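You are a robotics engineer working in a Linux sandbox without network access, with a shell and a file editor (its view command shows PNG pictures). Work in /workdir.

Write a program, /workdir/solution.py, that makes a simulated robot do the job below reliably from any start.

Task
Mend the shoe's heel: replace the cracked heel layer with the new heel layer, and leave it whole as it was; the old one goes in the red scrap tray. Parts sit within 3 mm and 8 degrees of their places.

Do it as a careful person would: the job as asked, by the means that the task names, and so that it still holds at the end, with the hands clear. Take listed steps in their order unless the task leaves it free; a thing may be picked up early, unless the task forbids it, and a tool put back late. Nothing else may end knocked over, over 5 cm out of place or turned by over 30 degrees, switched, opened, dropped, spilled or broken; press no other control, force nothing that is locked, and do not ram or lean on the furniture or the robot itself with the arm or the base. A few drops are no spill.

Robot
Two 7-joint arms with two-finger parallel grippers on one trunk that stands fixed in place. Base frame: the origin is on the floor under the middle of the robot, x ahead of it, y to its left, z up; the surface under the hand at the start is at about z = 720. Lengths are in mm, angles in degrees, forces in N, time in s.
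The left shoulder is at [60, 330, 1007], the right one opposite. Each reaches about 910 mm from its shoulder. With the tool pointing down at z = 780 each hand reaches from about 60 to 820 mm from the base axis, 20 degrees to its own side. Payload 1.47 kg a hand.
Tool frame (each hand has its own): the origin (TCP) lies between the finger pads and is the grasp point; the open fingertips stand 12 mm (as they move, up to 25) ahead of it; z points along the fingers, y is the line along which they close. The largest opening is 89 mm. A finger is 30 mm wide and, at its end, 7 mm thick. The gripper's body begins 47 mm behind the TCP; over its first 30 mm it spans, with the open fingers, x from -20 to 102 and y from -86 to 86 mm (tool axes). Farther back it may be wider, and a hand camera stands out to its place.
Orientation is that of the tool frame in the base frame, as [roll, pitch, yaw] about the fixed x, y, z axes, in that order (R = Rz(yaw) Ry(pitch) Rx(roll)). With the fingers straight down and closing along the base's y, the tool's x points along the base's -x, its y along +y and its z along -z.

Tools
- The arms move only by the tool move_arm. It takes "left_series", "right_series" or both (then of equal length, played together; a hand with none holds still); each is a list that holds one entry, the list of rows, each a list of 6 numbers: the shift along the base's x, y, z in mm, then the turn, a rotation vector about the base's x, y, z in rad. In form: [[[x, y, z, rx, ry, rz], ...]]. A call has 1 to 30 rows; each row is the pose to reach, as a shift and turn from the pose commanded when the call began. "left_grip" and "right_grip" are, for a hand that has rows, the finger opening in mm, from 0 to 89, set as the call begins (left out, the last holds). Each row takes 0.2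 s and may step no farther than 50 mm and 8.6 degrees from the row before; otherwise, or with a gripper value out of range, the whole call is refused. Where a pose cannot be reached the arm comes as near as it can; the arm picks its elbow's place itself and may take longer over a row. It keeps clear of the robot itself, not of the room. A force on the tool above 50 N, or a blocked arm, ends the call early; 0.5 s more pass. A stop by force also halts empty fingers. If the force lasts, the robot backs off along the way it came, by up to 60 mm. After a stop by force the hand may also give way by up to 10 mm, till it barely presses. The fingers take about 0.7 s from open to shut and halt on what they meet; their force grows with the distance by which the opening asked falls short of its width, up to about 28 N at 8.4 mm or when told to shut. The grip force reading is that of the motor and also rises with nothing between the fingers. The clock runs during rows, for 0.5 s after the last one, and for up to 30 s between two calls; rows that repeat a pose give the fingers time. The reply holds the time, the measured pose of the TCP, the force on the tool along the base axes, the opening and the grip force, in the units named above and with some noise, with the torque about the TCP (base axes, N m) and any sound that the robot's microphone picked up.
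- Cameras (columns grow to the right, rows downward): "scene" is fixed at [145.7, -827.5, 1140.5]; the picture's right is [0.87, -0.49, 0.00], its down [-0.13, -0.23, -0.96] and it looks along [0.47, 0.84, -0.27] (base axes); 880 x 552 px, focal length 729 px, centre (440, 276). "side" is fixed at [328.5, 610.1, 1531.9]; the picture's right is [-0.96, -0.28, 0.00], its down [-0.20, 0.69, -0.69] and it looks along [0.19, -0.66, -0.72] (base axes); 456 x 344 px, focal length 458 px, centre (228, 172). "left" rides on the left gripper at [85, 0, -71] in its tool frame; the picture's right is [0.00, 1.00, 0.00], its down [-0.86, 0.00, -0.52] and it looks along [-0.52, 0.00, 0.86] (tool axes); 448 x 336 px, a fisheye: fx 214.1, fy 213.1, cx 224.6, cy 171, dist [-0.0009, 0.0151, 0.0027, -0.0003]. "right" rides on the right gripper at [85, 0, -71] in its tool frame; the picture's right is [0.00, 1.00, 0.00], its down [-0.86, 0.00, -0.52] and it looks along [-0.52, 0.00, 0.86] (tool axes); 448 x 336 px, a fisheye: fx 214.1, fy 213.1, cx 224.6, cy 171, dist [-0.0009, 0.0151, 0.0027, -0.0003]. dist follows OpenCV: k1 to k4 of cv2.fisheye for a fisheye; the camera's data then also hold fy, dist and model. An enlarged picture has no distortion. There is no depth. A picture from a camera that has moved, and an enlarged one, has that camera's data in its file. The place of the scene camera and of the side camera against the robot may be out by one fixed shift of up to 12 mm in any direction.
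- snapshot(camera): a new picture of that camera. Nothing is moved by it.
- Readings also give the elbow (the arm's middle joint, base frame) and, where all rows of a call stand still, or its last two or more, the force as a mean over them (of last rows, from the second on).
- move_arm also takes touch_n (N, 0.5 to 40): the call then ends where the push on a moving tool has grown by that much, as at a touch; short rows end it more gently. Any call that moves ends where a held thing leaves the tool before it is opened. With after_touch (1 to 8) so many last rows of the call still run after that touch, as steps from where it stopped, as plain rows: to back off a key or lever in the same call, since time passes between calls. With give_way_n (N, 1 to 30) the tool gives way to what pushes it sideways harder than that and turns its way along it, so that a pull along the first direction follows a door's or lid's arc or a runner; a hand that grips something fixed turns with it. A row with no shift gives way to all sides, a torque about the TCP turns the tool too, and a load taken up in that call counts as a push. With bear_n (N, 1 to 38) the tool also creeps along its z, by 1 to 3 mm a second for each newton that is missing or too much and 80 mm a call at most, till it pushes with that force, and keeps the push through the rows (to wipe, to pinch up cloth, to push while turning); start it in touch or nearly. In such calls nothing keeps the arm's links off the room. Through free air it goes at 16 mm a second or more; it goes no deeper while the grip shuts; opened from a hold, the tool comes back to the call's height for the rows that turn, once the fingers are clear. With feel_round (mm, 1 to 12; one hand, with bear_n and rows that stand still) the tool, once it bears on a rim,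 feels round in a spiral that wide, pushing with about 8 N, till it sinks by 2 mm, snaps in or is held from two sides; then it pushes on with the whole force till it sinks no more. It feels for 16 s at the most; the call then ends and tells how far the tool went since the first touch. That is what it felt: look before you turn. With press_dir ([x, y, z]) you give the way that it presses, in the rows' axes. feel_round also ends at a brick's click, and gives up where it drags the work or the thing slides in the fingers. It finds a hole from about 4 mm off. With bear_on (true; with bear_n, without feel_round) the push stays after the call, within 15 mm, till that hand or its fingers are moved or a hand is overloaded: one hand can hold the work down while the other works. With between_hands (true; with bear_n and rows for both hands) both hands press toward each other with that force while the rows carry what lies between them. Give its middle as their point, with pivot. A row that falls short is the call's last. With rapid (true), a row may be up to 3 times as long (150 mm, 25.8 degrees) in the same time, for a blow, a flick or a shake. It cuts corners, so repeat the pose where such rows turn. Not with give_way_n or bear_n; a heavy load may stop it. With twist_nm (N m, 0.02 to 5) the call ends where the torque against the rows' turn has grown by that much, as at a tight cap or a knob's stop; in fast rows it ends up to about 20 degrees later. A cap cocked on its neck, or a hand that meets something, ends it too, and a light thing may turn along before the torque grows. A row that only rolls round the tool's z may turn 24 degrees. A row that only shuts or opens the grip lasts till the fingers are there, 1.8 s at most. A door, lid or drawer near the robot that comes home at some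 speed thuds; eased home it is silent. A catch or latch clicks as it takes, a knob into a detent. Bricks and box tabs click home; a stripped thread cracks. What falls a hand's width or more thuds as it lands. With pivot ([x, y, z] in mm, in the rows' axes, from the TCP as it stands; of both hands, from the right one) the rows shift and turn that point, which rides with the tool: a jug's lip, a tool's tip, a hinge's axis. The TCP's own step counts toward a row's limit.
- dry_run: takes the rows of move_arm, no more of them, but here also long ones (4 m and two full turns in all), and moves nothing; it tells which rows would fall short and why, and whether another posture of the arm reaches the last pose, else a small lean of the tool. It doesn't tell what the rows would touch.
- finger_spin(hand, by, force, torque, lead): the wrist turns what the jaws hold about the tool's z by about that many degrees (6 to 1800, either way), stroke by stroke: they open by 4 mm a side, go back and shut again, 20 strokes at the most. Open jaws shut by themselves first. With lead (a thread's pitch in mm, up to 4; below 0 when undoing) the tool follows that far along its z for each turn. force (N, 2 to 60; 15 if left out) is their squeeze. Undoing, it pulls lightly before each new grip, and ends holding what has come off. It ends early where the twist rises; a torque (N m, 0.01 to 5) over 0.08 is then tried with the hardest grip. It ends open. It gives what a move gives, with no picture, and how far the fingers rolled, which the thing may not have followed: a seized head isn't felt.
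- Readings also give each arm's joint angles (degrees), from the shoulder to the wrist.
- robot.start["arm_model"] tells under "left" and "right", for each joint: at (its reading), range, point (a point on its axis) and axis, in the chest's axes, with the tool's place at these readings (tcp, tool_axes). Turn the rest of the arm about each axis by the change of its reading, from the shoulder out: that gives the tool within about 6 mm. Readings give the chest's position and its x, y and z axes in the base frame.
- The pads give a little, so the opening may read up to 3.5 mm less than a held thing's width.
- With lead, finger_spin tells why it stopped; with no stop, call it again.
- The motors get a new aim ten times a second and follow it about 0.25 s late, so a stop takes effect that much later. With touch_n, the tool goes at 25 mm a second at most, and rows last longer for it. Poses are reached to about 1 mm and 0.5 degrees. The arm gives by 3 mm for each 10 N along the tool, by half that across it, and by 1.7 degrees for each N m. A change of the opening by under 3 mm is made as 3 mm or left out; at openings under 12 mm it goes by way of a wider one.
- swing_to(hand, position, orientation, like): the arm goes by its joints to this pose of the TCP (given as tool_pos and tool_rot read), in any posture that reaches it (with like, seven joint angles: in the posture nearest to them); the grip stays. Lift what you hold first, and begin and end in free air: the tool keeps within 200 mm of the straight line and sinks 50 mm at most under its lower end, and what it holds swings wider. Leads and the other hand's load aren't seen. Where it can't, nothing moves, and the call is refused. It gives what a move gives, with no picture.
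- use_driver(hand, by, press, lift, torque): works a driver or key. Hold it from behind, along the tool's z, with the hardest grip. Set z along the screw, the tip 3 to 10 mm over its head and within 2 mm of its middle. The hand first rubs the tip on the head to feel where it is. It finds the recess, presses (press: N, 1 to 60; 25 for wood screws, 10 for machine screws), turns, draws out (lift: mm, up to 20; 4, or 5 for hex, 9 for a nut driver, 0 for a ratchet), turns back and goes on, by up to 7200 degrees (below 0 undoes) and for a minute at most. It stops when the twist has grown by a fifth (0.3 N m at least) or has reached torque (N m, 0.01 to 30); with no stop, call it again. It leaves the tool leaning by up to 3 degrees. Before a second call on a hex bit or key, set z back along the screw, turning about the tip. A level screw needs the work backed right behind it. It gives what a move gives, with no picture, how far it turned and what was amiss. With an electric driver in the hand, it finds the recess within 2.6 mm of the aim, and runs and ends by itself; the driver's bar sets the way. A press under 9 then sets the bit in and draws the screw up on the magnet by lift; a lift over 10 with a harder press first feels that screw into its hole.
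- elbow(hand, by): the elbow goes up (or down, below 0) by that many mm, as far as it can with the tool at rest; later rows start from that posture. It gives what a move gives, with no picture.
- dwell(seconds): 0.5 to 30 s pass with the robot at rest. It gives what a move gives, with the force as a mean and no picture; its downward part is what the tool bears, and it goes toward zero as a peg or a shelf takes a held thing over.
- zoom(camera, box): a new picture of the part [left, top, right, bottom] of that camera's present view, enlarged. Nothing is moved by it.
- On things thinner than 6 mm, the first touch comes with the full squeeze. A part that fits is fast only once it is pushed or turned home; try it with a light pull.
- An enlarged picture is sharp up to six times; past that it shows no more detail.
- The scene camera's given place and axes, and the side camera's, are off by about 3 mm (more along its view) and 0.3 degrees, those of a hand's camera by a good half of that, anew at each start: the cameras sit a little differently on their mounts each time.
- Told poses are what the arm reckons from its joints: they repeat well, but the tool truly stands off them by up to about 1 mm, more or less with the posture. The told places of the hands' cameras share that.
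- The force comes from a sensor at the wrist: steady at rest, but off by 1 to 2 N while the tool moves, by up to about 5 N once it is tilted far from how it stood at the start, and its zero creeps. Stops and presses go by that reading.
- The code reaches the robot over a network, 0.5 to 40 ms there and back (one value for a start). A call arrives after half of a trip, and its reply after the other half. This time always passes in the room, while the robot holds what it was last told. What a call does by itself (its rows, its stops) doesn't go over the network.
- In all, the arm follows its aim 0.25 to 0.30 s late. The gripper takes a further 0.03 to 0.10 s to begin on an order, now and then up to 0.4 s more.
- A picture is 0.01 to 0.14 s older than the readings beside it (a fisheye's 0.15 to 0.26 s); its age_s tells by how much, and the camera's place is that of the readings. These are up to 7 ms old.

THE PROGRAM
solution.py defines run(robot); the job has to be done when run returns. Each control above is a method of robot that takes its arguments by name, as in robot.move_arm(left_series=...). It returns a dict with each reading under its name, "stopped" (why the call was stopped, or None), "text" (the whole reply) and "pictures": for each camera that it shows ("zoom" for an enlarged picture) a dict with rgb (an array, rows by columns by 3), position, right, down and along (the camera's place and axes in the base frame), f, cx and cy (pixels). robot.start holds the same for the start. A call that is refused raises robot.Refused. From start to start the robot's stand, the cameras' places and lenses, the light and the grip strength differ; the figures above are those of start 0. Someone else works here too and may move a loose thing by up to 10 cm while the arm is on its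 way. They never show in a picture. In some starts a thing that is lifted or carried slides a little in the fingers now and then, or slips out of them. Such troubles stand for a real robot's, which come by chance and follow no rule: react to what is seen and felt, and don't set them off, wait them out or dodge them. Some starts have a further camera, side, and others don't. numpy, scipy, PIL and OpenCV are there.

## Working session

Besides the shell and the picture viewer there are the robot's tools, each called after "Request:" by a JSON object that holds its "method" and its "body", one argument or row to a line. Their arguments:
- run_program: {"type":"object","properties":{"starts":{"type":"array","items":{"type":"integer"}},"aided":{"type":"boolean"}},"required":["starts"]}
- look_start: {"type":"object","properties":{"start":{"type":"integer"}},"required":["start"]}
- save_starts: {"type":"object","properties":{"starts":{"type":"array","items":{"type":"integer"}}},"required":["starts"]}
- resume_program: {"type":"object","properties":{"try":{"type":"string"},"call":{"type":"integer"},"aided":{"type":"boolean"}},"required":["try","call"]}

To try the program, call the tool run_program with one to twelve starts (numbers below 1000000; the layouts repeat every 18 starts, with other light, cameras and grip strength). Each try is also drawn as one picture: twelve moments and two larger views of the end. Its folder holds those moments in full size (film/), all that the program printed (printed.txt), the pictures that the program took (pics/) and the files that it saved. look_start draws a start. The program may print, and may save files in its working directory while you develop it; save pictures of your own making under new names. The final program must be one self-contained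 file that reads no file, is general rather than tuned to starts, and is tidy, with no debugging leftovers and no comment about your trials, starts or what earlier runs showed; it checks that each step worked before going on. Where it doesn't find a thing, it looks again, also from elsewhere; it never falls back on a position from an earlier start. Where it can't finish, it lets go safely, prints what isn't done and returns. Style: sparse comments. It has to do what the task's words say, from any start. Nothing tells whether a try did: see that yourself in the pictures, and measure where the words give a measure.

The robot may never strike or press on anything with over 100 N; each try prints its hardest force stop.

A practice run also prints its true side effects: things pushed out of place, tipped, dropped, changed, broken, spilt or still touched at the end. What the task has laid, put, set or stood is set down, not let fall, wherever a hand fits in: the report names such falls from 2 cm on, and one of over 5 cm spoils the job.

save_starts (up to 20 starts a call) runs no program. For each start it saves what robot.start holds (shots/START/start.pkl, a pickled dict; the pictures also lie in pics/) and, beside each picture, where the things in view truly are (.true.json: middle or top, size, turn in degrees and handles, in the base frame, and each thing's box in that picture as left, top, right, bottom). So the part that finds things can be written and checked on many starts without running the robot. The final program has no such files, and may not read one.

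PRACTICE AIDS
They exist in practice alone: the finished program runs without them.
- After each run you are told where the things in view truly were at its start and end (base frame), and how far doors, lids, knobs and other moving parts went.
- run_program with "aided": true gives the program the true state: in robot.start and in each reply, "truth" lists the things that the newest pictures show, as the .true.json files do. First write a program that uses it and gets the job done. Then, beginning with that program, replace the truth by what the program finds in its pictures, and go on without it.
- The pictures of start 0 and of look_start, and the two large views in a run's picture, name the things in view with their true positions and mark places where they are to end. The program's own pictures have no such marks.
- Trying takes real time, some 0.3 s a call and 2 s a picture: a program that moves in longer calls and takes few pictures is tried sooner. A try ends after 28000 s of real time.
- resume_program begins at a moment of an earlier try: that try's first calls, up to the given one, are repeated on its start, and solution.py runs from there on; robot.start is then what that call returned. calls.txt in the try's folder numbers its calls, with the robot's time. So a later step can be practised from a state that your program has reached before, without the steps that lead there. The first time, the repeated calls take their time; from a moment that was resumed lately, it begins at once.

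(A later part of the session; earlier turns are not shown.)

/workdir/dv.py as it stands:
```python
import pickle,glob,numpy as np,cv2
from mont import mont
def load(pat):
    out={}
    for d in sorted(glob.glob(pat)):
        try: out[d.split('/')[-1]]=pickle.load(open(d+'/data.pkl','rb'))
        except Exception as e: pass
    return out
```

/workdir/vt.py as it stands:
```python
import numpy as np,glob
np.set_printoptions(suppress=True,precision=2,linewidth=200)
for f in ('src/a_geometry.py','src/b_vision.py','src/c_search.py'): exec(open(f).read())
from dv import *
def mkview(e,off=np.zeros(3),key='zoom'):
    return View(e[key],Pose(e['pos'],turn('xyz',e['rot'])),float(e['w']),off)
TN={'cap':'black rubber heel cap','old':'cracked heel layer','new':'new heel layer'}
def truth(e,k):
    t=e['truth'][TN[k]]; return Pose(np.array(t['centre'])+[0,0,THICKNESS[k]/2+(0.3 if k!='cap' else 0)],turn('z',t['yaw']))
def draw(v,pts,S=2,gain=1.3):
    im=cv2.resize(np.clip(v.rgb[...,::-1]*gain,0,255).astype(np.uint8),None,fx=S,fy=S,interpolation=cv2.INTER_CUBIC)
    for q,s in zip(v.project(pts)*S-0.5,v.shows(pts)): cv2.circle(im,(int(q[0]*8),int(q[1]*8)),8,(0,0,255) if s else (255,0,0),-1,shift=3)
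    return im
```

```bash
cd /workdir && cat src/f_job.py
```

```text
class Mending:
    def __init__(self, robot):
        self.hands = [Hand(robot, "left"), Hand(robot, "right")]
        self.bench = Bench()
        self.hand = self.hands[0]
        self.lost_at = None
        self.cap_touch = None

    # Moving about

    def use(self, hand):
        for other in self.hands:
            if other is not hand:
                self.rest(other)
        self.hand = hand
        return hand

    def hand_for(self, point):
        return self.use(self.hands[0 if point[1] > -40 else 1])

    def rest(self, hand):
        pose = pointing_down([380, 340 * hand.sign, self.bench.safe_z + 170], -90)
        if distance(hand.pose, pose) > 20:
            self.travel(hand, pose)

    def way_to(self, hand, start, goal):
        z = max(map(self.bench.clear_height, (start, goal)))
        way = [start.at_height(z)] if start.p[2] < z else []
        if hand.held:
            way += [Pose([x, y, z], start.R) for x, y, _ in self.bench.detour(start, goal)]
        return way + [goal.at_height(max(z, goal.p[2]))]

    def travel(self, hand, goal):
        way = self.way_to(hand, hand.pose, goal)
        if np.linalg.norm((goal.p - hand.pose.p)[:2]) > 15 or angle_between(hand.pose, goal) > 10:
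            hand.move(*way, grip=None if hand.held else OPEN)
        self.approach(hand, goal)

    def approach(self, hand, goal):
        low = goal.p[2] < min(hand.pose.p[2], self.bench.clear_height(goal))
        if distance(hand.pose, goal) > 1 or angle_between(hand.pose, goal) > 1:
            if hand.move(goal, touch=5.0 if low else None):
                raise Setback("something is in the way")

    def can_reach(self, hand, *tools):
        way, start = [], hand.pose
        for tool in tools:
            way += self.way_to(hand, start, tool.backed(HOVER)) + [tool]
            start = tool
        return hand.reaches(*way)

    # Looking

    def views(self, near=None):
        """Whole pictures from more and more places, first round a point; yields the hand and its view."""
        bench = self.bench
        if near is None:
            for hand in self.hands:
                yield hand, hand.look()
        middle = np.mean(WORKSPACE, 0) if bench.board is None else bench.board.p[:2]
        points = ([] if near is None else [near[:2]]) + [middle + [0, y] for y in (170, -170, 0)]
        for shifts in (((-60, 0), (0, -40), (100, 0)), ((-130, -60), (40, 70), (140, -70))):
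            for point in points:
                for shift in shifts:
                    pose = pointing_down([*(point + shift), bench.safe_z + 100], -90)
                    hand = self.hand_for(pose.p)
                    if hand.reaches(*self.way_to(hand, hand.pose, pose)):
                        self.travel(hand, pose)
                        yield hand, hand.look()

    def calibrate(self, hand):
        """Finds where the hand's camera truly sits, from its own fingers against a plain ground."""
        if hand.calibrated:
            return
        found = []
        for x, y in ((-30, 280), (-60, 350), (-10, 240), (-70, 300), (-40, 400), (-90, 200)):
            place = self.bench.board.p + [x, 150 + y * hand.sign, 0]
            self.travel(hand, pointing_down(place, -90).at_height(self.bench.safe_z + 25))
            offset = camera_offset(hand.look(hand.pose.apply(grid([-22, 22], [-48, 48], [-20, 28]))))
            if offset is not None:
                like = [other for other in found if np.linalg.norm(other - offset) < 0.8]
                found = like + [offset] if like else found + [offset]
                if like:
                    break
        if not found:
            raise Trouble(f"the {hand.side} camera does not show its fingers clearly")
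        hand.offset, hand.calibrated = np.median(found, 0), True

    def inspect(self, hand, kind, guess, aside=8.0, deep=5.0, yaw=6.0, may_tilt=False):
        """The pose of a part that lies near a guess, or None."""
        view = hand.look(surroundings(guess, aside))
        if view is None:
            return None
        pose, agreement = fit_part(view, kind, guess, aside, deep, yaw)
        if may_tilt:
            for start, bounds in ((pose, (2, 2, 2, 4, 4)), (guess, (min(aside, 8), max(deep, 8), 8, 30, 30))):
                if agreement < 0.85:
                    tilted, better = fit_part(view, kind, start, *bounds)
                    if better > agreement + 0.06:
                        pose, agreement = tilted, better
        colour = face_colour(view, pose)
        gaps = {k: colour_gap(colour, self.bench.green, k) for k in COLOURS}
        if agreement < GOOD_FIT or gaps[kind] > min(3.5, min(gaps.values()) + 1):
            return None
        return self.bench.settled(kind, pose if pose.tilt > 3 else pose.levelled())

    def search(self, kind, heights, near=None, may_tilt=False):
        """Looks from place after place for a part whose face lies at about one of these heights."""
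        bench = self.bench
        others = [pose for k, pose in bench.loose.items() if k != kind]
        if bench.heel is not None and kind != bench.top_kind:
            others.append(bench.top)
        for hand, view in self.views(near):
            found = [c for z in heights for c in part_candidates(view, kind, bench.green, bench.area(70), z)]
            for score, guess in sorted(found, key=lambda c: -c[0])[:4]:
                pose = self.inspect(hand, kind, guess, 8, 22, 8, may_tilt) if score > 0.3 else None
                if pose is not None and all(distance(pose, other) > 6 for other in others):
                    return pose
        raise Trouble(f"the {NAMES[kind]} was not found")

    def find_heel(self):
        bench = self.bench
        z = bench.floor + HEEL_HEIGHT
        near = None if bench.heel is None else bench.heel.p
        bench.heel = self.search(bench.top_kind, [z + bench.stack_height], near).levelled().at_height(z)

    def measure_heel(self, hand):
        """Takes the heel's place anew from the face on top of it."""
        bench = self.bench
        top = self.inspect(hand, bench.top_kind, bench.top, aside=10 if self.cap_touch else 14)
        if top is None or (self.cap_touch and abs(top.p[2] - bench.top.p[2]) > 4):
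            return False
        if self.cap_touch:
            ray = top.p - (hand.pose * hand.mount).p
            top = top.shifted(ray / ray[2] * (bench.top.p[2] - top.p[2]))
        bench.heel = top.levelled().raised(-bench.stack_height)
        return True

    def hover_over_heel(self, hand):
        for _ in range(4):
            tool = self.bench.top * (grip_options("cap")[0] if hand.load is None else hand.load.inv())
            tool = tool.raised(HOVER) if hand.load is None else tool.raised(HOVER + 25) * Pose([-14, 0, 0])
            self.travel(hand, tool)
            if self.measure_heel(hand):
                return
            if hand.held:
                raise Setback("the heel is not where it was")
            self.find_heel()
            self.use(hand)
        raise Trouble("the heel cannot be made out")

    def find_tray(self):
        for _, view in self.views():
            self.bench.tray = find_tray(view, self.bench.area(150), self.bench.floor)
            if self.bench.tray is not None:
                return
        raise Trouble("the scrap tray was not found")

    def locate(self, kind):
        bench = self.bench
        if kind in bench.stack:
            return bench.top
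        if kind not in bench.loose:
            heights = bench.floor + THICKNESS[kind] + np.array([5, HEEL_HEIGHT - 12, HEEL_HEIGHT + 12])
            fell = self.lost_at is not None
            bench.loose[kind] = self.search(kind, heights if fell else heights[:1], self.lost_at, may_tilt=fell)
        return bench.loose[kind]

    def measure_load(self, hand):
        """Finds how the part sits in the fingers."""
        guess = hand.pose * hand.load
        across = abs(hand.load.R[1, 1]) > 0.7
        squeeze = [1, min(hand.opening / WIDTH, 1), 1] if across else [min(hand.opening / LENGTH, 1), 1, 1]
        for aside, deep, swing in ((4, 3, 5), (12, 8, 30), (28, 22, 30)):
            view = hand.look(surroundings(guess, aside))
            view.load = None
            tilts = (swing, 2) if across else (2, swing)
            pose, agreement = fit_part(view, hand.held, guess, aside, deep, 3, *tilts, squeeze)
            if agreement > GOOD_FIT and abs(hand.pose.local(pose.p)[1]) < 3:
                hand.load = hand.pose.inv() * pose
                return True
        return False

    def touch_cap(self, hand):
        """Brings the shut fingertips down on the cap's middle; returns the height of its face."""
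        tool = self.bench.top * pointing_down([1, 0, tip_reach(0)], 0)
        hand.nudge(grip=0)
        self.approach(hand, tool.raised(14))
        if not hand.move(tool.raised(-10), pace=1.5, touch=2.5):
            raise Setback("the fingers did not meet the cap")
        return hand.pose.p[2] - tip_reach(0)

    # Handling

    def choose_grip(self, kind, part, goals):
        """A hand and a grip for the part, and whether they also serve at one of its goals."""
        grips = [grip for grip in grip_options(kind) if self.bench.fits(part * grip, kind)]
        middle = np.mean([pose.p[1] for pose in [part] + goals[:1]])
        hands = self.hands if middle > -20 else self.hands[::-1]
        for hand in hands if goals else []:
            for grip in grips[:8]:
                if self.choose_goal(self.use(hand), kind, grip, goals, part * grip) is not None:
                    return hand, grip, True
        for hand in hands:
            for grip in grips:
                if self.can_reach(self.use(hand), part * grip):
                    return hand, grip, not goals
        raise Trouble(f"the {NAMES[kind]} lies where no hand can take it")

    def choose_goal(self, hand, kind, grip, goals, *tools_before):
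        for spare in (6, 0):
            for goal in goals:
                tool = goal * grip
                upright = tool.tilt > 170 or not self.bench.over_heel(goal)
                if upright and self.bench.fits(tool, kind, spare) and self.can_reach(hand, *tools_before, tool):
                    return goal
        return None

    def reach_for(self, hand, kind, grip):
        """Brings the open fingers round the part; returns its pose as seen from there."""
        bench = self.bench
        if kind in bench.stack:
            self.hover_over_heel(hand)
        else:
            self.travel(hand, (bench.loose[kind] * grip).backed(HOVER))
            self.see_again(hand, kind)
        for _ in range(3):
            part = self.locate(kind)
            tool = part * grip
            if not bench.fits(tool, kind):
                raise Setback("the fingers have no room there")
            self.approach(hand, tool.backed(22))
            if hand.move(tool, pace=4, touch=4.0):
                if distance(hand.pose, tool) > 4:
                    raise Setback("the fingers met something")
                hand.nudge(-1.5 * tool.R[:, 2])
            seen = self.see_again(hand, kind)
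            if distance(seen, part) < 3.5 and angle_between(seen, part) < 8:
                return seen
            hand.move(hand.pose.backed(22), pace=8)
        raise Setback("it does not stay in one place")

    def see_again(self, hand, kind):
        bench = self.bench
        if kind in bench.stack:
            if not self.measure_heel(hand):
                raise Setback("the heel is not where it was")
            return bench.top
        known = bench.loose.pop(kind)
        part = self.inspect(hand, kind, known, aside=10, deep=8, may_tilt=True)
        if part is None:
            self.lost_at = known.p
            raise Setback("it is not where it was")
        bench.loose[kind] = part
        return part

    def pick_up(self, hand, kind, grip):
        bench = self.bench
        self.calibrate(hand)
        part = self.reach_for(hand, kind, grip)
        hand.nudge()
        at_rest = hand.force
        hand.nudge(grip=GRIP)
        if not hand.grips():
            hand.nudge(grip=OPEN)
            raise Setback("the fingers missed it")
        hand.held, hand.load = kind, hand.pose.inv() * part
        hand.load.p[1] = 0.0
        bench.loose.pop(kind, None)
        if kind in bench.stack:
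            bench.stack.remove(kind)
        if bench.over_heel(part):
            self.ease_off(hand, at_rest)
        hand.move((part * grip).backed(22 if bench.over_heel(part) else HOVER), pace=8)

    def ease_off(self, hand, at_rest):
        """Pulls straight up, step by step, giving way to side forces so that the shoe stays put."""
        z = hand.pose.p[2]
        for step in range(24):
            force = hand.force - at_rest
            if hand.pose.p[2] > z + 3 and force[2] > -3:
                return
            if force[2] < -42 or hand.pose.p[2] > z + 8:
                break
            hand.nudge([*(SIDE_GIVE * force[:2]), 2.0 if step else 0.0])
        hand.nudge([0, 0, -2.0 * step + 2])
        self.let_go(hand)
        raise Setback("it did not come off")

    def let_go(self, hand):
        part = hand.pose * hand.load
        hand.held = hand.load = None
        hand.nudge(grip=OPEN)
        hand.move(hand.pose.backed(HOVER), pace=12)
        return part

    def set_down(self, hand, goal):
        kind, tool = hand.held, goal * hand.load.inv()
        self.travel(hand, tool.backed(HOVER))
        self.measure_load(hand)
        tool = goal * hand.load.inv()
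        self.approach(hand, tool.raised(10))
        if not hand.move(tool.raised(-8), pace=2, touch=3.0) or hand.pose.p[2] > tool.p[2] + 6:
            raise Setback("it did not come to rest on the ground")
        self.let_go(hand)
        self.lost_at = goal.p
        part = self.inspect(hand, kind, goal, aside=10, may_tilt=True)
        if part is None:
            raise Setback("it is not seen where it was set down")
        self.bench.loose[kind] = part

    def set_aside(self, hand):
        bench, kind = self.bench, hand.held
        refused = []
        for spot in bench.free_spots(kind, hand.sign):
            goals = [Pose(spot, turn("z", bench.heel.yaw + spin)) for spin in (0, 180, 90, 270)]
            if any(np.linalg.norm(spot - other) < 40 for other in refused):
                continue
            if not bench.fits(goals[0] * grip_options(kind)[0], kind, spare=8):
                continue
            goal = self.choose_goal(hand, kind, hand.load.inv(), goals)
            if goal is not None:
                tool = goal * hand.load.inv()
                self.travel(hand, tool.at_height(bench.clear_height(tool)))
                view = hand.look()
                ground = goal.at_height(bench.floor).apply(face_points(3, 0) * 1.25)
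                if (view.shows(ground) & ~is_green(view.colours(ground))).mean() < 0.03:
                    return self.set_down(hand, goal)
            refused.append(spot)
        raise Trouble("no free place was found on the board")

    def tray_goals(self):
        middle = self.bench.tray.raised(TRAY_FLOOR + THICKNESS["old"]).p
        spins = sorted(range(-180, 180, 15), key=lambda spin: abs(spin - 1))
        return [Pose(middle, turn("z", self.bench.heel.yaw + spin)) for spin in spins]

    def scrap(self, hand):
        bench = self.bench
        for shift in ((0, 0, 40), (-30, 0, 80), (30, 0, 120), (-60, 0, 120)):
            goal = self.choose_goal(hand, hand.held, hand.load.inv(), self.tray_goals())
            if goal is None:
                break
            tool = goal * hand.load.inv()
            tool = tool.at_height(bench.clear_height(tool) + shift[2]) * Pose([shift[0] - 30, 0, 0])
            self.travel(hand, tool)
            tray = find_tray(hand.look(), bench.area(150), bench.floor)
            if tray is not None:
                moved, bench.tray = distance(tray, bench.tray), tray
                goal = self.choose_goal(hand, hand.held, hand.load.inv(), self.tray_goals())
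                if moved < 25 and goal is not None:
                    self.set_down(hand, goal)
                    if not bench.in_tray(bench.loose["old"]):
                        raise Setback("it does not lie in the tray")
                    return
        self.set_aside(hand)
        self.find_tray()
        raise Setback("the tray was not where it had been")

    def seat_goals(self, kind):
        return [self.bench.top.raised(THICKNESS[kind])]

    def fit_on(self, hand):
        """Lowers the held part over the pegs; where it stands on their tips, it tries again close by."""
        bench, kind = self.bench, hand.held
        if not self.measure_load(hand):
            raise Setback("its seat in the fingers is unclear")
        self.hover_over_heel(hand)
        seat, pegs = self.seat_goals(kind)[0], PEG_LENGTH - bench.stack_height
        self.approach(hand, (seat * hand.load.inv()).raised(pegs + 12))
        for x, y in SEAT_TRIES:
            if not self.measure_load(hand) or (seat * hand.load.inv()).tilt < 168:
                raise Setback("it has shifted in the fingers")
            tool = seat * Pose([x, y, 0]) * hand.load.inv()
            hand.move(tool.raised(pegs + 5), pace=4)
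            if not hand.move(tool.raised(-5), pace=1.5, touch=3.0):
                raise Setback("the heel is not under it")
            if hand.pose.p[2] - tool.p[2] < max(pegs / 3, 3.2):
                break
            hand.move(hand.pose.at_height(tool.p[2] + pegs + 6), pace=4)
        else:
            raise Setback("it does not go over the pegs")
        self.let_go(hand)
        bench.stack.append(kind)
        if not self.measure_heel(hand):
            self.lost_at = bench.top.p
            bench.stack.pop()
            raise Setback("it does not sit on the heel")
        if kind == "cap":
            self.press_cap(hand)

    def press_cap(self, hand):
        self.touch_cap(hand)
        hand.nudge([0, 0, 3])
        at_rest, depth, snapped = hand.force, 0.0, False
        while depth < 30:
            force = hand.force - at_rest
            if force[2] > (18 if snapped else 42):
                break
            step = 2.0 if force[2] < 34 else 1.0
            hand.nudge([*(SIDE_GIVE * force[:2]), -step])
            depth += step
            snapped |= hand.heard("snap")
        hand.nudge([0, 0, depth + 5])
        proud = self.touch_cap(hand) - self.cap_touch
        hand.move(hand.pose.raised(30))
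        if proud > (1.5 if snapped else 0.6):
            raise Setback("it did not snap home")

    def transfer(self, kind, goals, put):
        for _ in range(TRIES):
            try:
                hand, grip, direct = self.choose_grip(kind, self.locate(kind), goals())
                self.pick_up(hand, kind, grip)
                if direct:
                    return put(hand)
                self.set_aside(hand)
            except Setback as why:
                print(f"{NAMES[kind]}: {why}; trying again")
                self.recover(kind)
        raise Trouble(f"the {NAMES[kind]} could not be placed")

    def recover(self, kind):
        hand = self.hand
        self.lost_at = hand.pose.p
        try:
            if hand.held:
                self.set_aside(hand)
            else:
                hand.move(hand.pose.backed(30), pace=10)
        except Setback:
            self.lost_at = hand.pose.p

    # The job

    def survey(self):
        bench = self.bench
        for _, view in self.views():
            board = find_board(view)
            if board is not None:
                bench.board, bench.board_size, bench.green = board
                break
        else:
            raise Trouble("the work board was not found")
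        self.find_heel()
        self.find_tray()
        self.locate("new")
        hand = self.hand_for(bench.heel.p)
        self.calibrate(hand)
        self.hover_over_heel(hand)
        self.cap_touch = self.touch_cap(hand)
        bench.heel = bench.heel.at_height(self.cap_touch - bench.stack_height)
        bench.floor = bench.heel.p[2] - HEEL_HEIGHT
        hand.move(hand.pose.raised(30))
        hand.nudge(grip=OPEN)

    def steps(self):
        return [("find the shoe, the tray and the new layer", self.survey),
                ("take the cap off", lambda: self.transfer("cap", list, self.set_aside)),
                ("put the cracked layer in the scrap tray", lambda: self.transfer("old", self.tray_goals, self.scrap)),
                ("fit the new layer", lambda: self.transfer("new", lambda: self.seat_goals("new"), self.fit_on)),
                ("press the cap home", lambda: self.transfer("cap", lambda: self.seat_goals("cap"), self.fit_on))]


def run(robot):
    job = Mending(robot)
    steps = job.steps()
    try:
        while steps:
            steps[0][1]()
            steps.pop(0)
        print("The heel is mended.")
    except (Trouble, Setback, robot.Refused) as why:
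        print(f"Stopped: {why}. Not done: " + "; ".join(name for name, _ in steps) + ".")
    for hand in job.hands:
        job.rest(hand)
```

```bash
cd /workdir && cat build.py dev.py dv2.py base.py; ls tries 2>/dev/null | tail -30
```

```text
import glob,sys
s=''.join(open(f).read() for f in sorted(glob.glob('/workdir/src/*.py')))
if len(sys.argv)>1:
    s+=open('/workdir/dev.py').read()+f"VERBOSE={'v' in sys.argv[1]}\n"
    for f in sys.argv[2:]: s+=open(f).read()
open('/workdir/solution.py','w').write(s); compile(s,'solution.py','exec')


# ---- development harness (never part of the final file) ----
import pickle, builtins, time as _time, traceback
np.set_printoptions(suppress=True, precision=1, linewidth=200)
_log = open('log.txt', 'w'); _T = {}; _data = []; _state = {}
def log(*a): builtins.print(*a, file=_log, flush=True)
def print(*a): builtins.print(*a); log('PRINT', *a)
_TN = {'cap': 'black rubber heel cap', 'old': 'cracked heel layer', 'new': 'new heel layer', 'heel': 'brown shoe on its stand'}
class Spy:
    def __init__(s, r): s.r = r; s.start = r.start; s.Refused = r.Refused; s.n = 0; s.t = 0; s.upd(r.start)
    def upd(s, rep):
        for t in rep.get('truth', []): _T[t['name']] = t
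    def __getattr__(s, k):
        def f(**kw):
            rep = getattr(s.r, k)(**kw); s.n += 1; s.upd(rep); s.t = rep.get('time', s.t)
            if k == 'dry_run' and 'short' in rep['text']: log('   dry', rep['text'][:150])
            if k == 'move_arm':
                side = 'left' if 'left_series' in kw else 'right'
                h = [l for l in rep['text'].split('\n') if l.startswith('heard')]
                if VERBOSE or h or rep['stopped']:
                    log(f'   #{s.n} t{s.t} {side[0]}', np.array(rep[side + '_tool_pos']), 'F', np.array(rep[side + '_ft_force']), 'w', rep[side + '_grip_width'], rep[side + '_grip_force'], h, (rep['stopped'] or '')[:75])
            return rep
        return f
def _truth(kind):
    t = _T.get(_TN[kind])
    if t is None: return None
    if kind == 'heel':
        a = np.radians(t['yaw']); return np.array([t['centre'][0] - 87.6 * np.cos(a), t['centre'][1] - 87.6 * np.sin(a), 850]), t['yaw'], t['tilt']
    return np.array(t['centre']) + [0, 0, 5], t['yaw'], t['tilt']
_fit = fit_part
def fit_part(view, kind, guess, *a, **k):
    t0 = _time.process_time(); pose, ag = _fit(view, kind, guess, *a, **k); t = _truth(kind)
    g = _state['job'].bench.green
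    col = face_colour(view, pose)
    log(f'  fit {kind} #{_state["spy"].n} ag {ag:.2f}', pose.p, f'yaw {pose.yaw:.1f} tilt {pose.tilt:.1f}', '' if t is None else f'ERR {pose.p - t[0]} {(pose.yaw - t[1] + 180) % 360 - 180:.1f} truetilt {t[2]}', 'gap', np.array([colour_gap(col, g, q) for q in COLOURS]), f'{_time.process_time() - t0:.1f}s')
    if not _data or _data[-1]['view']['picture'] is not view.picture:
        _data.append(dict(n=_state['spy'].n, kind=kind, guess=(guess.p, guess.R), args=a, fit=(pose.p, pose.R), ag=ag, truth=t, green=g, held=_state['job'].hand.held, side=_state['job'].hand.side, offset=_state['job'].hand.offset,
                          view=dict(picture=view.picture, tool=(view.tool.p, view.tool.R), opening=view.opening, position=view.position, load=None if view.load is None else (view.load.p, view.load.R))))
    return pose, ag
_off = camera_offset
def camera_offset(view):
    o = _off(view); log('  offset', None if o is None else np.array2string(o, precision=2))
    _data.append(dict(n=_state['spy'].n, kind='fingers', side=_state['job'].hand.side, view=dict(picture=view.picture, tool=(view.tool.p, view.tool.R), opening=view.opening, position=view.position, load=None)))
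    return o
def _wrap(name):
    f = getattr(Mending, name)
    def g(self, *a, **k):
        _state['job'] = self
        log(name, f'#{_state["spy"].n} t{_state["spy"].t}', *[x.side if isinstance(x, Hand) else x if isinstance(x, str) else x.p if isinstance(x, Pose) else '' for x in a])
        r = f(self, *a, **k)
        if name == 'touch_cap': log('  touch z', round(r, 2))
        return r
    setattr(Mending, name, g)
for _n in ('survey', 'search', 'pick_up', 'set_down', 'set_aside', 'scrap', 'fit_on', 'press_cap', 'touch_cap', 'recover', 'ease_off', 'let_go'): _wrap(_n)
_run = run
def run(robot):
    _state['spy'] = Spy(robot)
    try: _run(_state['spy'])
    except Exception: print(traceback.format_exc())
    finally:
        log('END', _state['spy'].n, _state['spy'].t); pickle.dump(_data, open('data.pkl', 'wb'))
from vt import *
import pickle
def D(run): return pickle.load(open(glob.glob(f'runs/{run}')[0]+'/data.pkl','rb'))
def V(e):
    v=e['view']; w=View(v['picture'],Pose(*v['tool']),v['opening'],np.zeros(3),None if v['load'] is None else Pose(*v['load'])); w.position=v['position']; return w
def show(e,pose=None,S=1):
    v=V(e); pose=Pose(*e['fit']) if pose is None else pose
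    pts,_,_=part_edges(e['kind'],pose.local(v.position),4.0)
    im=draw(v,pose.apply(pts),S,1.5); cv2.putText(im,f"#{e['n']} {e['kind']} {e['ag']:.2f}",(3,14),0,0.5,(0,255,255),1); return im
if __name__=='__main__':
    import sys
    d=D(sys.argv[1]); ns=[int(a) for a in sys.argv[2:]]
    ims=[show(e) for e in d if e['n'] in ns and 'fit' in e]
    mont(ims,'m.png',min(4,len(ims)),400)
import numpy as np, cv2
np.set_printoptions(suppress=True, precision=2, linewidth=200)
from scipy.spatial.transform import Rotation as Rot

def rot_of(rpy): return Rot.from_euler('xyz', rpy, degrees=True)
def down(yaw, tilt=0.0):
    return Rot.from_euler('z', yaw, degrees=True) * Rot.from_euler('y', 180 + tilt, degrees=True)

class Arm:
    def __init__(s, robot, side):
        s.r, s.side = robot, side
        s.last = robot.start
        s.p = np.array(s.last[side + '_tool_pos'], float)
        s.R = rot_of(s.last[side + '_tool_rot'])
        s.yaw = 0.
    def turn(s, yaw, p=None, grip=None):
        p0, y0 = s.p.copy(), s.yaw
        p = p0 if p is None else np.array(p, float)
        n = int(np.ceil(abs(yaw - y0) / 140 + 1e-6))
        for i in range(n):
            s.go(p0 + (p - p0) * (i + 1) / n, down(y0 + (yaw - y0) * (i + 1) / n), grip=grip)
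        s.yaw = yaw
    def get(s, k): return np.array(s.last[s.side + '_' + k], float)
    def go(s, p=None, R=None, grip=None, step=40., hold=0, quiet=False, **kw):
        p = s.p if p is None else np.array(p, float)
        R = s.R if R is None else R
        d = p - s.p; rv = (R * s.R.inv()).as_rotvec()
        n = int(max(1, np.ceil(np.linalg.norm(d) / step), np.ceil(np.degrees(np.linalg.norm(rv)) / 8)))
        rows = [list(map(float, np.r_[d, rv] * (i + 1) / n)) for i in range(n)]
        rows += [rows[-1]] * hold
        a = {s.side + '_series': [rows]}
        if grip is not None: a[s.side + '_grip'] = float(grip)
        s.last = s.r.move_arm(**a, **kw)
        s.p, s.R = p, R
        if s.last['stopped']:
            s.p = s.get('tool_pos')
        if not quiet: print('go', np.round(p, 1), '->', s.get('tool_pos'), s.get('tool_rot'), 'F', s.get('ft_force'), 'T', s.get('wrist_torque'), 'w', s.get('grip_width'), s.get('grip_force'), s.last['stopped'], [l for l in s.last['text'].split('\n') if 'sound' in l.lower() or 'heard' in l.lower()])
        return s.last

def proj(c, P):
    P = np.atleast_2d(np.asarray(P, float)) - c['position']
    x, y, z = P @ c['right'], P @ c['down'], P @ c['along']
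    if c.get('model') == 'fisheye':
        r = np.hypot(x, y) + 1e-12; t = np.arctan2(r, z); k = c['dist']
        td = t * (1 + k[0]*t**2 + k[1]*t**4 + k[2]*t**6 + k[3]*t**8)
        return np.c_[c['cx'] + c['f'] * td * x / r, c['cy'] + c['fy'] * td * y / r]
    return np.c_[c['cx'] + c['f'] * x / z, c['cy'] + c.get('fy', c['f']) * y / z]

def zoom_at(robot, name, c, P, half):
    u, v = proj(c, P)[0]
    h = half * c['f'] / np.linalg.norm(np.array(P) - c['position'])
    H, W = c['rgb'].shape[:2]
    box = [u - h * W / H, v - h, u + h * W / H, v + h]
    box = [int(round(float(np.clip(b, 0, m)))) for b, m in zip(box, (W, H, W, H))]
    return robot.zoom(camera=name, box=box)

def tr(robot, name='left'):
    r = robot.snapshot(camera=name)
    for t in r.get('truth', []):
        if 'heel' in t['name'] and 'centre' in t or 'shoe' in t['name']: print('     T', t['name'], t['centre'], t['yaw'], t['tilt'], t['foot_top_z'])
    return r['pictures'][name]
```

View /workdir/start0/pics/000_scene.png

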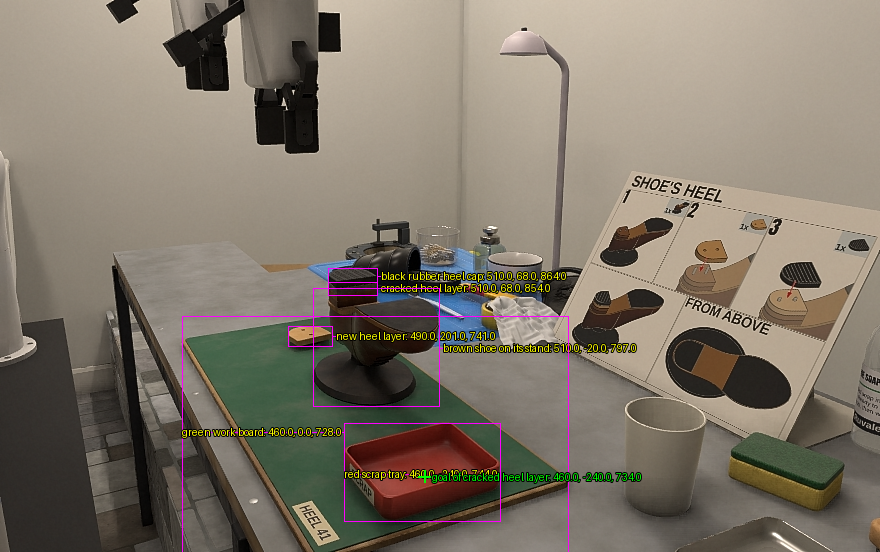

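```bash
cd /workdir && ls runs | tail -30; cat vt.py mont.py summ.py; ls runs/$(ls runs | tail -1)
```

```text
009_start1
010_start2
010_start3
010_start4
010_start5
010_start6
010_start7
010_start8
010_start9
011_start0
012_start0
013_start1
013_start2
013_start3
013_start4
013_start5
013_start6
013_start7
013_start8
014_start2
015_start1
015_start10
015_start11
015_start12
015_start13
015_start2
015_start3
015_start4
015_start6
015_start9
import numpy as np,glob
np.set_printoptions(suppress=True,precision=2,linewidth=200)
for f in ('src/a_geometry.py','src/b_vision.py','src/c_search.py'): exec(open(f).read())
from dv import *
def mkview(e,off=np.zeros(3),key='zoom'):
    return View(e[key],Pose(e['pos'],turn('xyz',e['rot'])),float(e['w']),off)
TN={'cap':'black rubber heel cap','old':'cracked heel layer','new':'new heel layer'}
def truth(e,k):
    t=e['truth'][TN[k]]; return Pose(np.array(t['centre'])+[0,0,THICKNESS[k]/2+(0.3 if k!='cap' else 0)],turn('z',t['yaw']))
def draw(v,pts,S=2,gain=1.3):
    im=cv2.resize(np.clip(v.rgb[...,::-1]*gain,0,255).astype(np.uint8),None,fx=S,fy=S,interpolation=cv2.INTER_CUBIC)
    for q,s in zip(v.project(pts)*S-0.5,v.shows(pts)): cv2.circle(im,(int(q[0]*8),int(q[1]*8)),8,(0,0,255) if s else (255,0,0),-1,shift=3)
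    return im
import sys,cv2,numpy as np,os
def mont(files,out,cols=3,W=448):
    ims=[]
    for f in files:
        im=cv2.imread(f) if isinstance(f,str) else f
        h=int(im.shape[0]*W/im.shape[1]); im=cv2.resize(im,(W,h),interpolation=cv2.INTER_AREA if W<im.shape[1] else cv2.INTER_CUBIC)
        if isinstance(f,str): cv2.putText(im,f.replace('runs/','').replace('/pics','')[:-4],(3,14),0,0.45,(0,255,255),1)
        ims.append(im)
    rows=[]
    for i in range(0,len(ims),cols):
        r=ims[i:i+cols]; H=max(x.shape[0] for x in r)
        r=[cv2.copyMakeBorder(x,0,H-x.shape[0],0,0,0) for x in r]
        while len(r)<cols: r.append(np.zeros_like(r[0]))
        rows.append(np.hstack(r))
    cv2.imwrite(out,np.vstack(rows))
if __name__=='__main__':
    mont(sys.argv[4:],sys.argv[1],int(sys.argv[2]),int(sys.argv[3]))
import pickle,json,glob,sys,numpy as np,cv2
for i in range(18):
    s=pickle.load(open(f'shots/{i}/start.pkl','rb'))
    T={}
    for f in glob.glob(f'shots/{i}/pics/*.true.json'):
        for t in json.load(open(f))['things']: T[t['name']]=t
    print(i,list(s['pictures']),s['left_tool_pos'],s['right_tool_pos'],s['chest position'], s['pictures']['scene']['position'], s['pictures']['scene']['rgb'].shape)
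    for n in sorted(T):
        t=T[n]; print('    ',n,t.get('centre',t.get('top')),t['size'],t['yaw'],t.get('foot_top_z'))
calls.txt
data.pkl
film
film.png
log.txt
pics
printed.txt
solution.py
```

```bash
cd /workdir && cat runs/015_start1/log.txt | cut -c1-190; grep -h "fit heel" runs/015_*/log.txt | cut -c1-170
```

```text
survey #0 t0
search #1 t0 cap  
  fit cap #3 ag 0.94 [511.7 118.2 870.4] yaw -89.9 tilt 0.0 ERR [1.7 0.2 1.4] 0.1 truetilt 0 gap [0.5 2.  5.8 6.5] 0.1s
search #4 t0 new  
  fit new #6 ag 0.94 [492.9 250.4 744.7] yaw -81.9 tilt 0.0 ERR [ 2.9 -0.6 -1.3] 0.1 truetilt 0 gap [5.5 3.8 0.6 2.4] 0.1s
  offset [ 2.7  -2.27 -0.88]
  offset [ 2.73 -2.22 -1.32]
  fit cap #14 ag 0.88 [510.1 117.5 870.4] yaw -89.9 tilt 0.0 ERR [ 0.1 -0.5  1.4] 0.1 truetilt 0 gap [0.4 2.3 5.9 6.6] 0.2s
touch_cap #14 t18.1 left
   #17 t25.5 l [510.3 116.7 894. ] F [ 0.4 -0.2  0.6] w 0.0 21.8 [] stopped in row 13 (left hand): the force on the tool changed by as much as 
  touch z 869.0
pick_up #20 t28.2 left cap [ 4.   0.  14.6]
  fit cap #22 ag 0.89 [510.2 117.1 870.4] yaw -89.9 tilt 0.0 ERR [ 0.2 -0.9  1.4] 0.1 truetilt 0 gap [0.5 2.  5.8 6.5] 0.1s
  fit cap #25 ag 0.93 [510.1 117.2 870.6] yaw -89.9 tilt 0.0 ERR [ 0.1 -0.8  1.6] 0.1 truetilt 0 gap [0.9 3.1 6.5 7. ] 0.1s
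ease_off #27 t37.4 left 
   #30 t41.7 l [509.9 112.8 886.5] F [ 1.2 -0.7 -0.5] w 58.0 27.4 ['heard: pop'] 
set_aside #32 t45.2 left
set_down #36 t48.7 left [400. 218. 740.]
  fit cap #38 ag 0.92 [399.5 220.7 801.3] yaw -89.4 tilt 0.7 ERR [ 0.5 -0.3  0.3] 0.6 truetilt 0 gap [0.7 2.9 6.3 6.8] 0.1s
   #40 t58.7 l [399.8 212.  754.7] F [-0.1  0.   1.1] w 58.0 27.4 [] stopped in row 7 (left hand): the force on the tool changed by as much as w
let_go #40 t58.7 left
  fit cap #43 ag 0.93 [400.1 217.1 741.2] yaw -90.4 tilt 0.0 ERR [0.1 0.1 1.2] 0.6 truetilt 0 gap [0.5 2.  5.8 6.5] 0.1s
pick_up #45 t65.2 right old [ 4.   0.  15.6]
  offset [-3.62  1.35 -1.66]
  offset [-3.29  1.3  -1.23]
  fit old #52 ag 0.89 [509.9 117.4 858.9] yaw -89.7 tilt 0.0 ERR [-0.1 -0.6 -0.1] 0.3 truetilt 0 gap [2.2 0.4 4.  5. ] 0.1s
  fit old #55 ag 0.83 [510.1 117.8 859.6] yaw -89.9 tilt 0.0 ERR [ 0.1 -0.2  0.6] 0.1 truetilt 0 gap [1.4 1.3 4.4 5.1] 0.1s
ease_off #57 t81.2 right 
scrap #61 t86.3 right
set_down #65 t90.7 right [ 459. -193.  743.]
  fit old #68 ag 0.93 [ 459.  -192.7  803.6] yaw -90.1 tilt 0.3 ERR [ 0.   0.3 -0.4] -0.1 truetilt 0 gap [1.2 1.5 4.5 5.2] 0.1s
   #70 t102.2 r [ 459.2 -197.1  758.7] F [ 0.2  0.1 -0.2] w 58.0 28.1 [] stopped in row 7 (right hand): the force on the tool changed by as much as 
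let_go #70 t102.2 right
  fit old #73 ag 0.90 [ 459.  -193.1  743. ] yaw -89.4 tilt 0.0 ERR [ 0.  -0.1  0. ] 0.6 truetilt 0 gap [2.  0.6 4.  5. ] 0.1s
pick_up #75 t108.8 left new [ 4.   0.  15.6]
  fit new #78 ag 0.94 [490.1 250.1 746.6] yaw -82.0 tilt 0.0 ERR [ 0.1 -0.9  0.6] 0.0 truetilt 0 gap [5.5 4.  0.3 2.1] 0.1s
  fit new #81 ag 0.85 [490.1 250.9 747.1] yaw -82.0 tilt 0.0 ERR [ 0.1 -0.1  1.1] 0.0 truetilt 0 gap [5.2 4.  1.  1.6] 0.1s
fit_on #84 t125.8 left
  fit new #85 ag 0.89 [490.  251.8 807.1] yaw -81.6 tilt 0.5 ERR [-0.  -0.2  0.1] 0.4 truetilt 0 gap [5.2 4.  1.  1.5] 0.1s
  fit heel #87 ag 0.88 [510.  117.1 850.1] yaw -90.0 tilt 0.0 ERR [ 0.  -0.5  0.1] 0.0 truetilt 0 gap [6.1 5.3 2.3 0.7] 0.1s
  fit new #89 ag 0.93 [510.  118.  886.2] yaw -89.8 tilt 0.5 ERR [-0.   0.   0.2] 0.2 truetilt 1 gap [5.4 4.1 0.6 1.7] 0.2s
   #91 t137.0 l [509.7 111.8 875.4] F [ 0.6 -0.2  0.7] w 58.0 28.1 [] stopped in row 16 (left hand): the force on the tool changed by as much as 
let_go #91 t137.0 left
  fit new #94 ag 0.95 [509.9 116.6 859.7] yaw -90.3 tilt 0.0 ERR [-0.1 -0.4  0.7] -0.3 truetilt 0 gap [5.6 4.  0.4 2.2] 0.2s
pick_up #95 t140.3 left cap [ 4.   0.  14.6]
  fit cap #98 ag 0.94 [400.1 217.1 741.2] yaw -90.5 tilt 0.0 ERR [0.1 0.1 1.2] 0.5 truetilt 0 gap [0.5 2.1 5.9 6.6] 0.1s
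  fit cap #101 ag 0.92 [400.  217.4 740.6] yaw -90.5 tilt 0.0 ERR [-0.   0.4  0.6] 0.5 truetilt 0 gap [0.4 2.4 6.  6.6] 0.2s
fit_on #104 t157.8 left
  fit cap #105 ag 0.93 [400.1 218.5 800.5] yaw -90.3 tilt 0.2 ERR [ 0.1 -0.5  0.5] -0.3 truetilt 0 gap [0.8 2.9 6.4 6.8] 0.1s
  fit new #107 ag 0.93 [509.5 116.5 859.7] yaw -90.1 tilt 0.0 ERR [-0.5 -0.5  0.7] -0.1 truetilt 0 gap [5.3 3.8 0.5 2.1] 0.1s
  fit cap #109 ag 0.93 [509.6 116.1 886.3] yaw -89.9 tilt 0.2 ERR [ 0.6 -0.9  0.3] 0.1 truetilt 1 gap [1.  3.2 6.5 6.9] 0.1s
   #111 t167.4 l [509.8 112.5 887.6] F [0.8 0.3 0.2] w 58.0 27.4 [] stopped in row 7 (left hand): the force on the tool changed by as much as w
  fit cap #113 ag 0.92 [509.1 116.3 880.9] yaw -90.0 tilt 0.3 ERR [ 0.1 -0.7  0.9] 0.0 truetilt 0 gap [1.  3.2 6.4 6.9] 0.1s
   #115 t171.9 l [510.2 110.  889.3] F [ 0.3 -0.2  0.6] w 58.0 28.2 [] stopped in row 6 (left hand): the force on the tool changed by as much as w
  fit cap #117 ag 0.93 [509.8 114.9 880.8] yaw -90.5 tilt 0.3 ERR [-0.2 -0.1  0.8] 0.5 truetilt 1 gap [1.  3.2 6.5 6.9] 0.1s
   #119 t176.5 l [509.7 113.  887.1] F [ 0.7 -0.2 -0.3] w 58.0 27.6 [] stopped in row 7 (left hand): the force on the tool changed by as much as w
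  fit cap #121 ag 0.92 [509.7 117.6 881. ] yaw -90.1 tilt 0.4 ERR [ 0.7 -0.4  1. ] -0.1 truetilt 0 gap [1.  3.2 6.4 6.9] 0.1s
   #123 t180.9 l [510.6 111.9 888.4] F [0.2 0.1 0.3] w 58.0 28.0 [] stopped in row 6 (left hand): the force on the tool changed by as much as w
  fit cap #125 ag 0.92 [510.3 116.5 880.8] yaw -89.3 tilt 0.6 ERR [ 0.3 -0.5  0.8] 0.7 truetilt 1 gap [1.  3.2 6.5 6.9] 0.1s
   #127 t185.4 l [508.5 111.5 889.1] F [ 0.2 -0.1  0.8] w 58.0 28.7 [] stopped in row 6 (left hand): the force on the tool changed by as much as w
  fit cap #129 ag 0.93 [508.7 116.3 881.4] yaw -90.9 tilt 0.4 ERR [-0.3 -0.7  0.4] 0.1 truetilt 1 gap [0.9 3.1 6.5 6.9] 0.1s
   #131 t189.8 l [509.2 109.1 889.2] F [ 0.3 -0.1  0.6] w 58.0 27.7 [] stopped in row 6 (left hand): the force on the tool changed by as much as w
  fit cap #133 ag 0.93 [509.1 114.  880.4] yaw -90.0 tilt 0.1 ERR [ 0.1 -1.   0.4] 0.0 truetilt 0 gap [1.1 3.2 6.5 6.9] 0.1s
   #135 t194.6 l [509.8 113.6 888.1] F [ 0.7 -0.6  0.7] w 58.0 27.8 [] stopped in row 7 (left hand): the force on the tool changed by as much as w
  fit cap #137 ag 0.93 [509.7 118.3 880.1] yaw -90.6 tilt 0.4 ERR [ 0.7 -0.7  0.1] -0.6 truetilt 0 gap [1.4 3.6 6.8 7.1] 0.1s
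   #139 t199.0 l [510.6 110.7 889.2] F [0.3 0.  0.4] w 58.0 28.1 [] stopped in row 6 (left hand): the force on the tool changed by as much as w
  fit cap #141 ag 0.93 [510.4 115.3 880.7] yaw -90.0 tilt 0.2 ERR [ 0.4 -0.7  0.7] 0.0 truetilt 0 gap [0.8 3.  6.4 6.9] 0.1s
   #143 t203.4 l [508.4 113.  889.3] F [0.2 0.1 0.9] w 58.0 27.9 [] stopped in row 6 (left hand): the force on the tool changed by as much as w
  fit cap #145 ag 0.93 [508.3 117.8 880.2] yaw -90.0 tilt 0.1 ERR [ 0.3 -0.2  0.2] -0.0 truetilt 0 gap [1.1 3.3 6.6 7. ] 0.1s
   #147 t207.8 l [508.  110.1 889.2] F [0.5 0.1 0.6] w 58.0 28.0 [] stopped in row 6 (left hand): the force on the tool changed by as much as w
  fit cap #149 ag 0.92 [507.9 114.5 880.7] yaw -90.4 tilt 0.3 ERR [-0.1 -0.5  0.7] -0.4 truetilt 0 gap [1.  3.1 6.5 7. ] 0.1s
   #151 t212.4 l [510.5 113.1 888.3] F [ 0.  -0.2  0. ] w 58.0 27.6 [] stopped in row 6 (left hand): the force on the tool changed by as much as w
PRINT heel cap: it does not go over the pegs; trying again
recover #152 t213.8 cap
set_aside #152 t213.8 left
set_down #155 t216.1 left [410. 218. 740.]
  fit cap #157 ag 0.92 [409.2 218.2 800. ] yaw -91.4 tilt 0.8 ERR [ 0.2  0.2 -0. ] -1.4 truetilt 0 gap [0.7 2.8 6.3 6.8] 0.2s
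   #159 t226.2 l [410.4 213.2 755.1] F [0.3 0.2 0.9] w 58.0 28.1 [] stopped in row 7 (left hand): the force on the tool changed by as much as w
let_go #159 t226.2 left
  fit cap #162 ag 0.94 [410.5 217.7 741.4] yaw -89.2 tilt 0.0 ERR [ 0.5 -0.3  1.4] -0.2 truetilt 0 gap [0.4 2.1 5.9 6.5] 0.2s
pick_up #163 t229.5 left cap [ 4.   0.  14.6]
  fit cap #165 ag 0.93 [410.3 217.8 741.1] yaw -89.2 tilt 0.0 ERR [ 0.3 -0.2  1.1] -0.2 truetilt 0 gap [0.4 2.1 5.9 6.6] 0.2s
  fit cap #168 ag 0.92 [410.4 218.2 741. ] yaw -89.2 tilt 0.0 ERR [0.4 0.2 1. ] -0.2 truetilt 0 gap [0.5 2.6 6.2 6.7] 0.2s
fit_on #171 t241.4 left
  fit cap #172 ag 0.93 [409.7 218.5 799.1] yaw -89.1 tilt 0.3 ERR [-0.3 -0.5  0.1] -0.1 truetilt 0 gap [0.9 3.1 6.5 6.9] 0.2s
  fit new #174 ag 0.93 [509.5 116.7 859.6] yaw -90.1 tilt 0.0 ERR [-0.5 -0.3  0.6] -0.1 truetilt 0 gap [5.3 3.8 0.4 2.1] 0.1s
  fit cap #176 ag 0.93 [509.9 117.7 887.9] yaw -90.9 tilt 0.5 ERR [-0.1 -0.3  0.9] 0.1 truetilt 0 gap [1.1 3.3 6.5 6.9] 0.2s
   #178 t251.1 l [509.4 110.6 889.4] F [ 0.4 -0.1  0.9] w 58.0 27.7 [] stopped in row 6 (left hand): the force on the tool changed by as much as w
  fit cap #180 ag 0.93 [509.1 115.7 880.1] yaw -89.7 tilt 0.2 ERR [ 0.1 -0.3  1.1] 0.3 truetilt 0 gap [1.2 3.4 6.6 7. ] 0.2s
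   #182 t255.5 l [509.8 110.8 889.3] F [ 0.5 -0.2  0.6] w 58.0 27.7 [] stopped in row 6 (left hand): the force on the tool changed by as much as w
  fit cap #184 ag 0.92 [509.5 115.4 880.6] yaw -90.3 tilt 0.3 ERR [ 0.5 -0.6  0.6] -0.3 truetilt 0 gap [1.  3.1 6.5 6.9] 0.2s
   #186 t260.5 l [509.9 112.7 885.7] F [0.2 0.2 1. ] w 58.0 27.7 [] stopped in row 8 (left hand): the force on the tool changed by as much as w
let_go #186 t260.5 left
  fit cap #189 ag 0.89 [509.7 117.  871.5] yaw -90.1 tilt 0.0 ERR [-0.3 -1.   0.5] -0.1 truetilt 0 gap [0.4 2.2 5.9 6.6] 0.2s
press_cap #189 t263.8 left
touch_cap #189 t263.8 left
   #192 t271.2 l [510.3 114.7 895.3] F [0.4 0.1 1.1] w 0.0 22.0 [] stopped in row 12 (left hand): the force on the tool changed by as much as 
  touch z 870.3
   #202 t282.9 l [510.  114.9 893.7] F [-5.1  2.8 21.9] w 0.0 21.9 ['heard: snap'] 
touch_cap #203 t284.1 left
   #206 t289.4 l [510.1 114.9 894.2] F [ 0.6 -0.2  0.9] w 0.0 21.9 [] stopped in row 12 (left hand): the force on the tool changed by as much as 
  touch z 869.2
PRINT The heel is mended.
END 208 293.3
  fit heel #87 ag 0.88 [510.  117.1 850.1] yaw -90.0 tilt 0.0 ERR [ 0.  -0.5  0.1] 0.0 truetilt 0 gap [6.1 5.3 2.3 0.7] 0.1s
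  fit heel #86 ag 0.87 [459.8  67.6 849.7] yaw -89.9 tilt 0.0 ERR [-0.2  0.  -0.3] 0.1 truetilt 0 gap [5.8 4.9 1.9 0.5] 0.1s
  fit heel #84 ag 0.89 [460.2  68.6 849.6] yaw -89.9 tilt 0.0 ERR [ 0.2  1.  -0.4] 0.1 truetilt 0 gap [6.  5.2 2.3 0.7] 0.1s
  fit heel #88 ag 0.90 [459.6  67.8 849.6] yaw -89.8 tilt 0.0 ERR [-0.4 -0.8 -0.4] 0.2 truetilt 0 gap [6.2 5.3 2.  0.4] 0.1s
  fit heel #102 ag 0.77 [459.5  67.  849.1] yaw -90.3 tilt 0.0 ERR [-0.5 -0.6 -0.9] -0.3 truetilt 0 gap [6.2 5.3 2.1 0.3] 0.1s
  fit heel #86 ag 0.88 [460.1  68.3 849.8] yaw -89.8 tilt 0.0 ERR [ 0.1  0.7 -0.2] 0.2 truetilt 0 gap [6.1 5.2 2.1 0.5] 0.1s
  fit heel #85 ag 0.88 [511.2  68.  850.4] yaw -90.0 tilt 0.0 ERR [1.2 0.4 0.4] -0.0 truetilt 0 gap [6.3 5.4 2.2 0.4] 0.1s
  fit heel #86 ag 0.87 [509.9 117.3 849.3] yaw -89.8 tilt 0.0 ERR [-0.1 -0.3 -0.7] 0.2 truetilt 0 gap [5.8 5.  2.2 0.8] 0.1s
  fit heel #85 ag 0.88 [510.1  67.9 849.9] yaw -90.0 tilt 0.0 ERR [ 0.1 -0.7 -0.1] -0.0 truetilt 0 gap [5.9 5.  1.8 0.5] 0.1s
  fit heel #84 ag 0.89 [460.1  68.2 849.8] yaw -90.1 tilt 0.0 ERR [ 0.1  0.6 -0.2] -0.1 truetilt 0 gap [6.2 5.4 2.3 0.5] 0.2s
```

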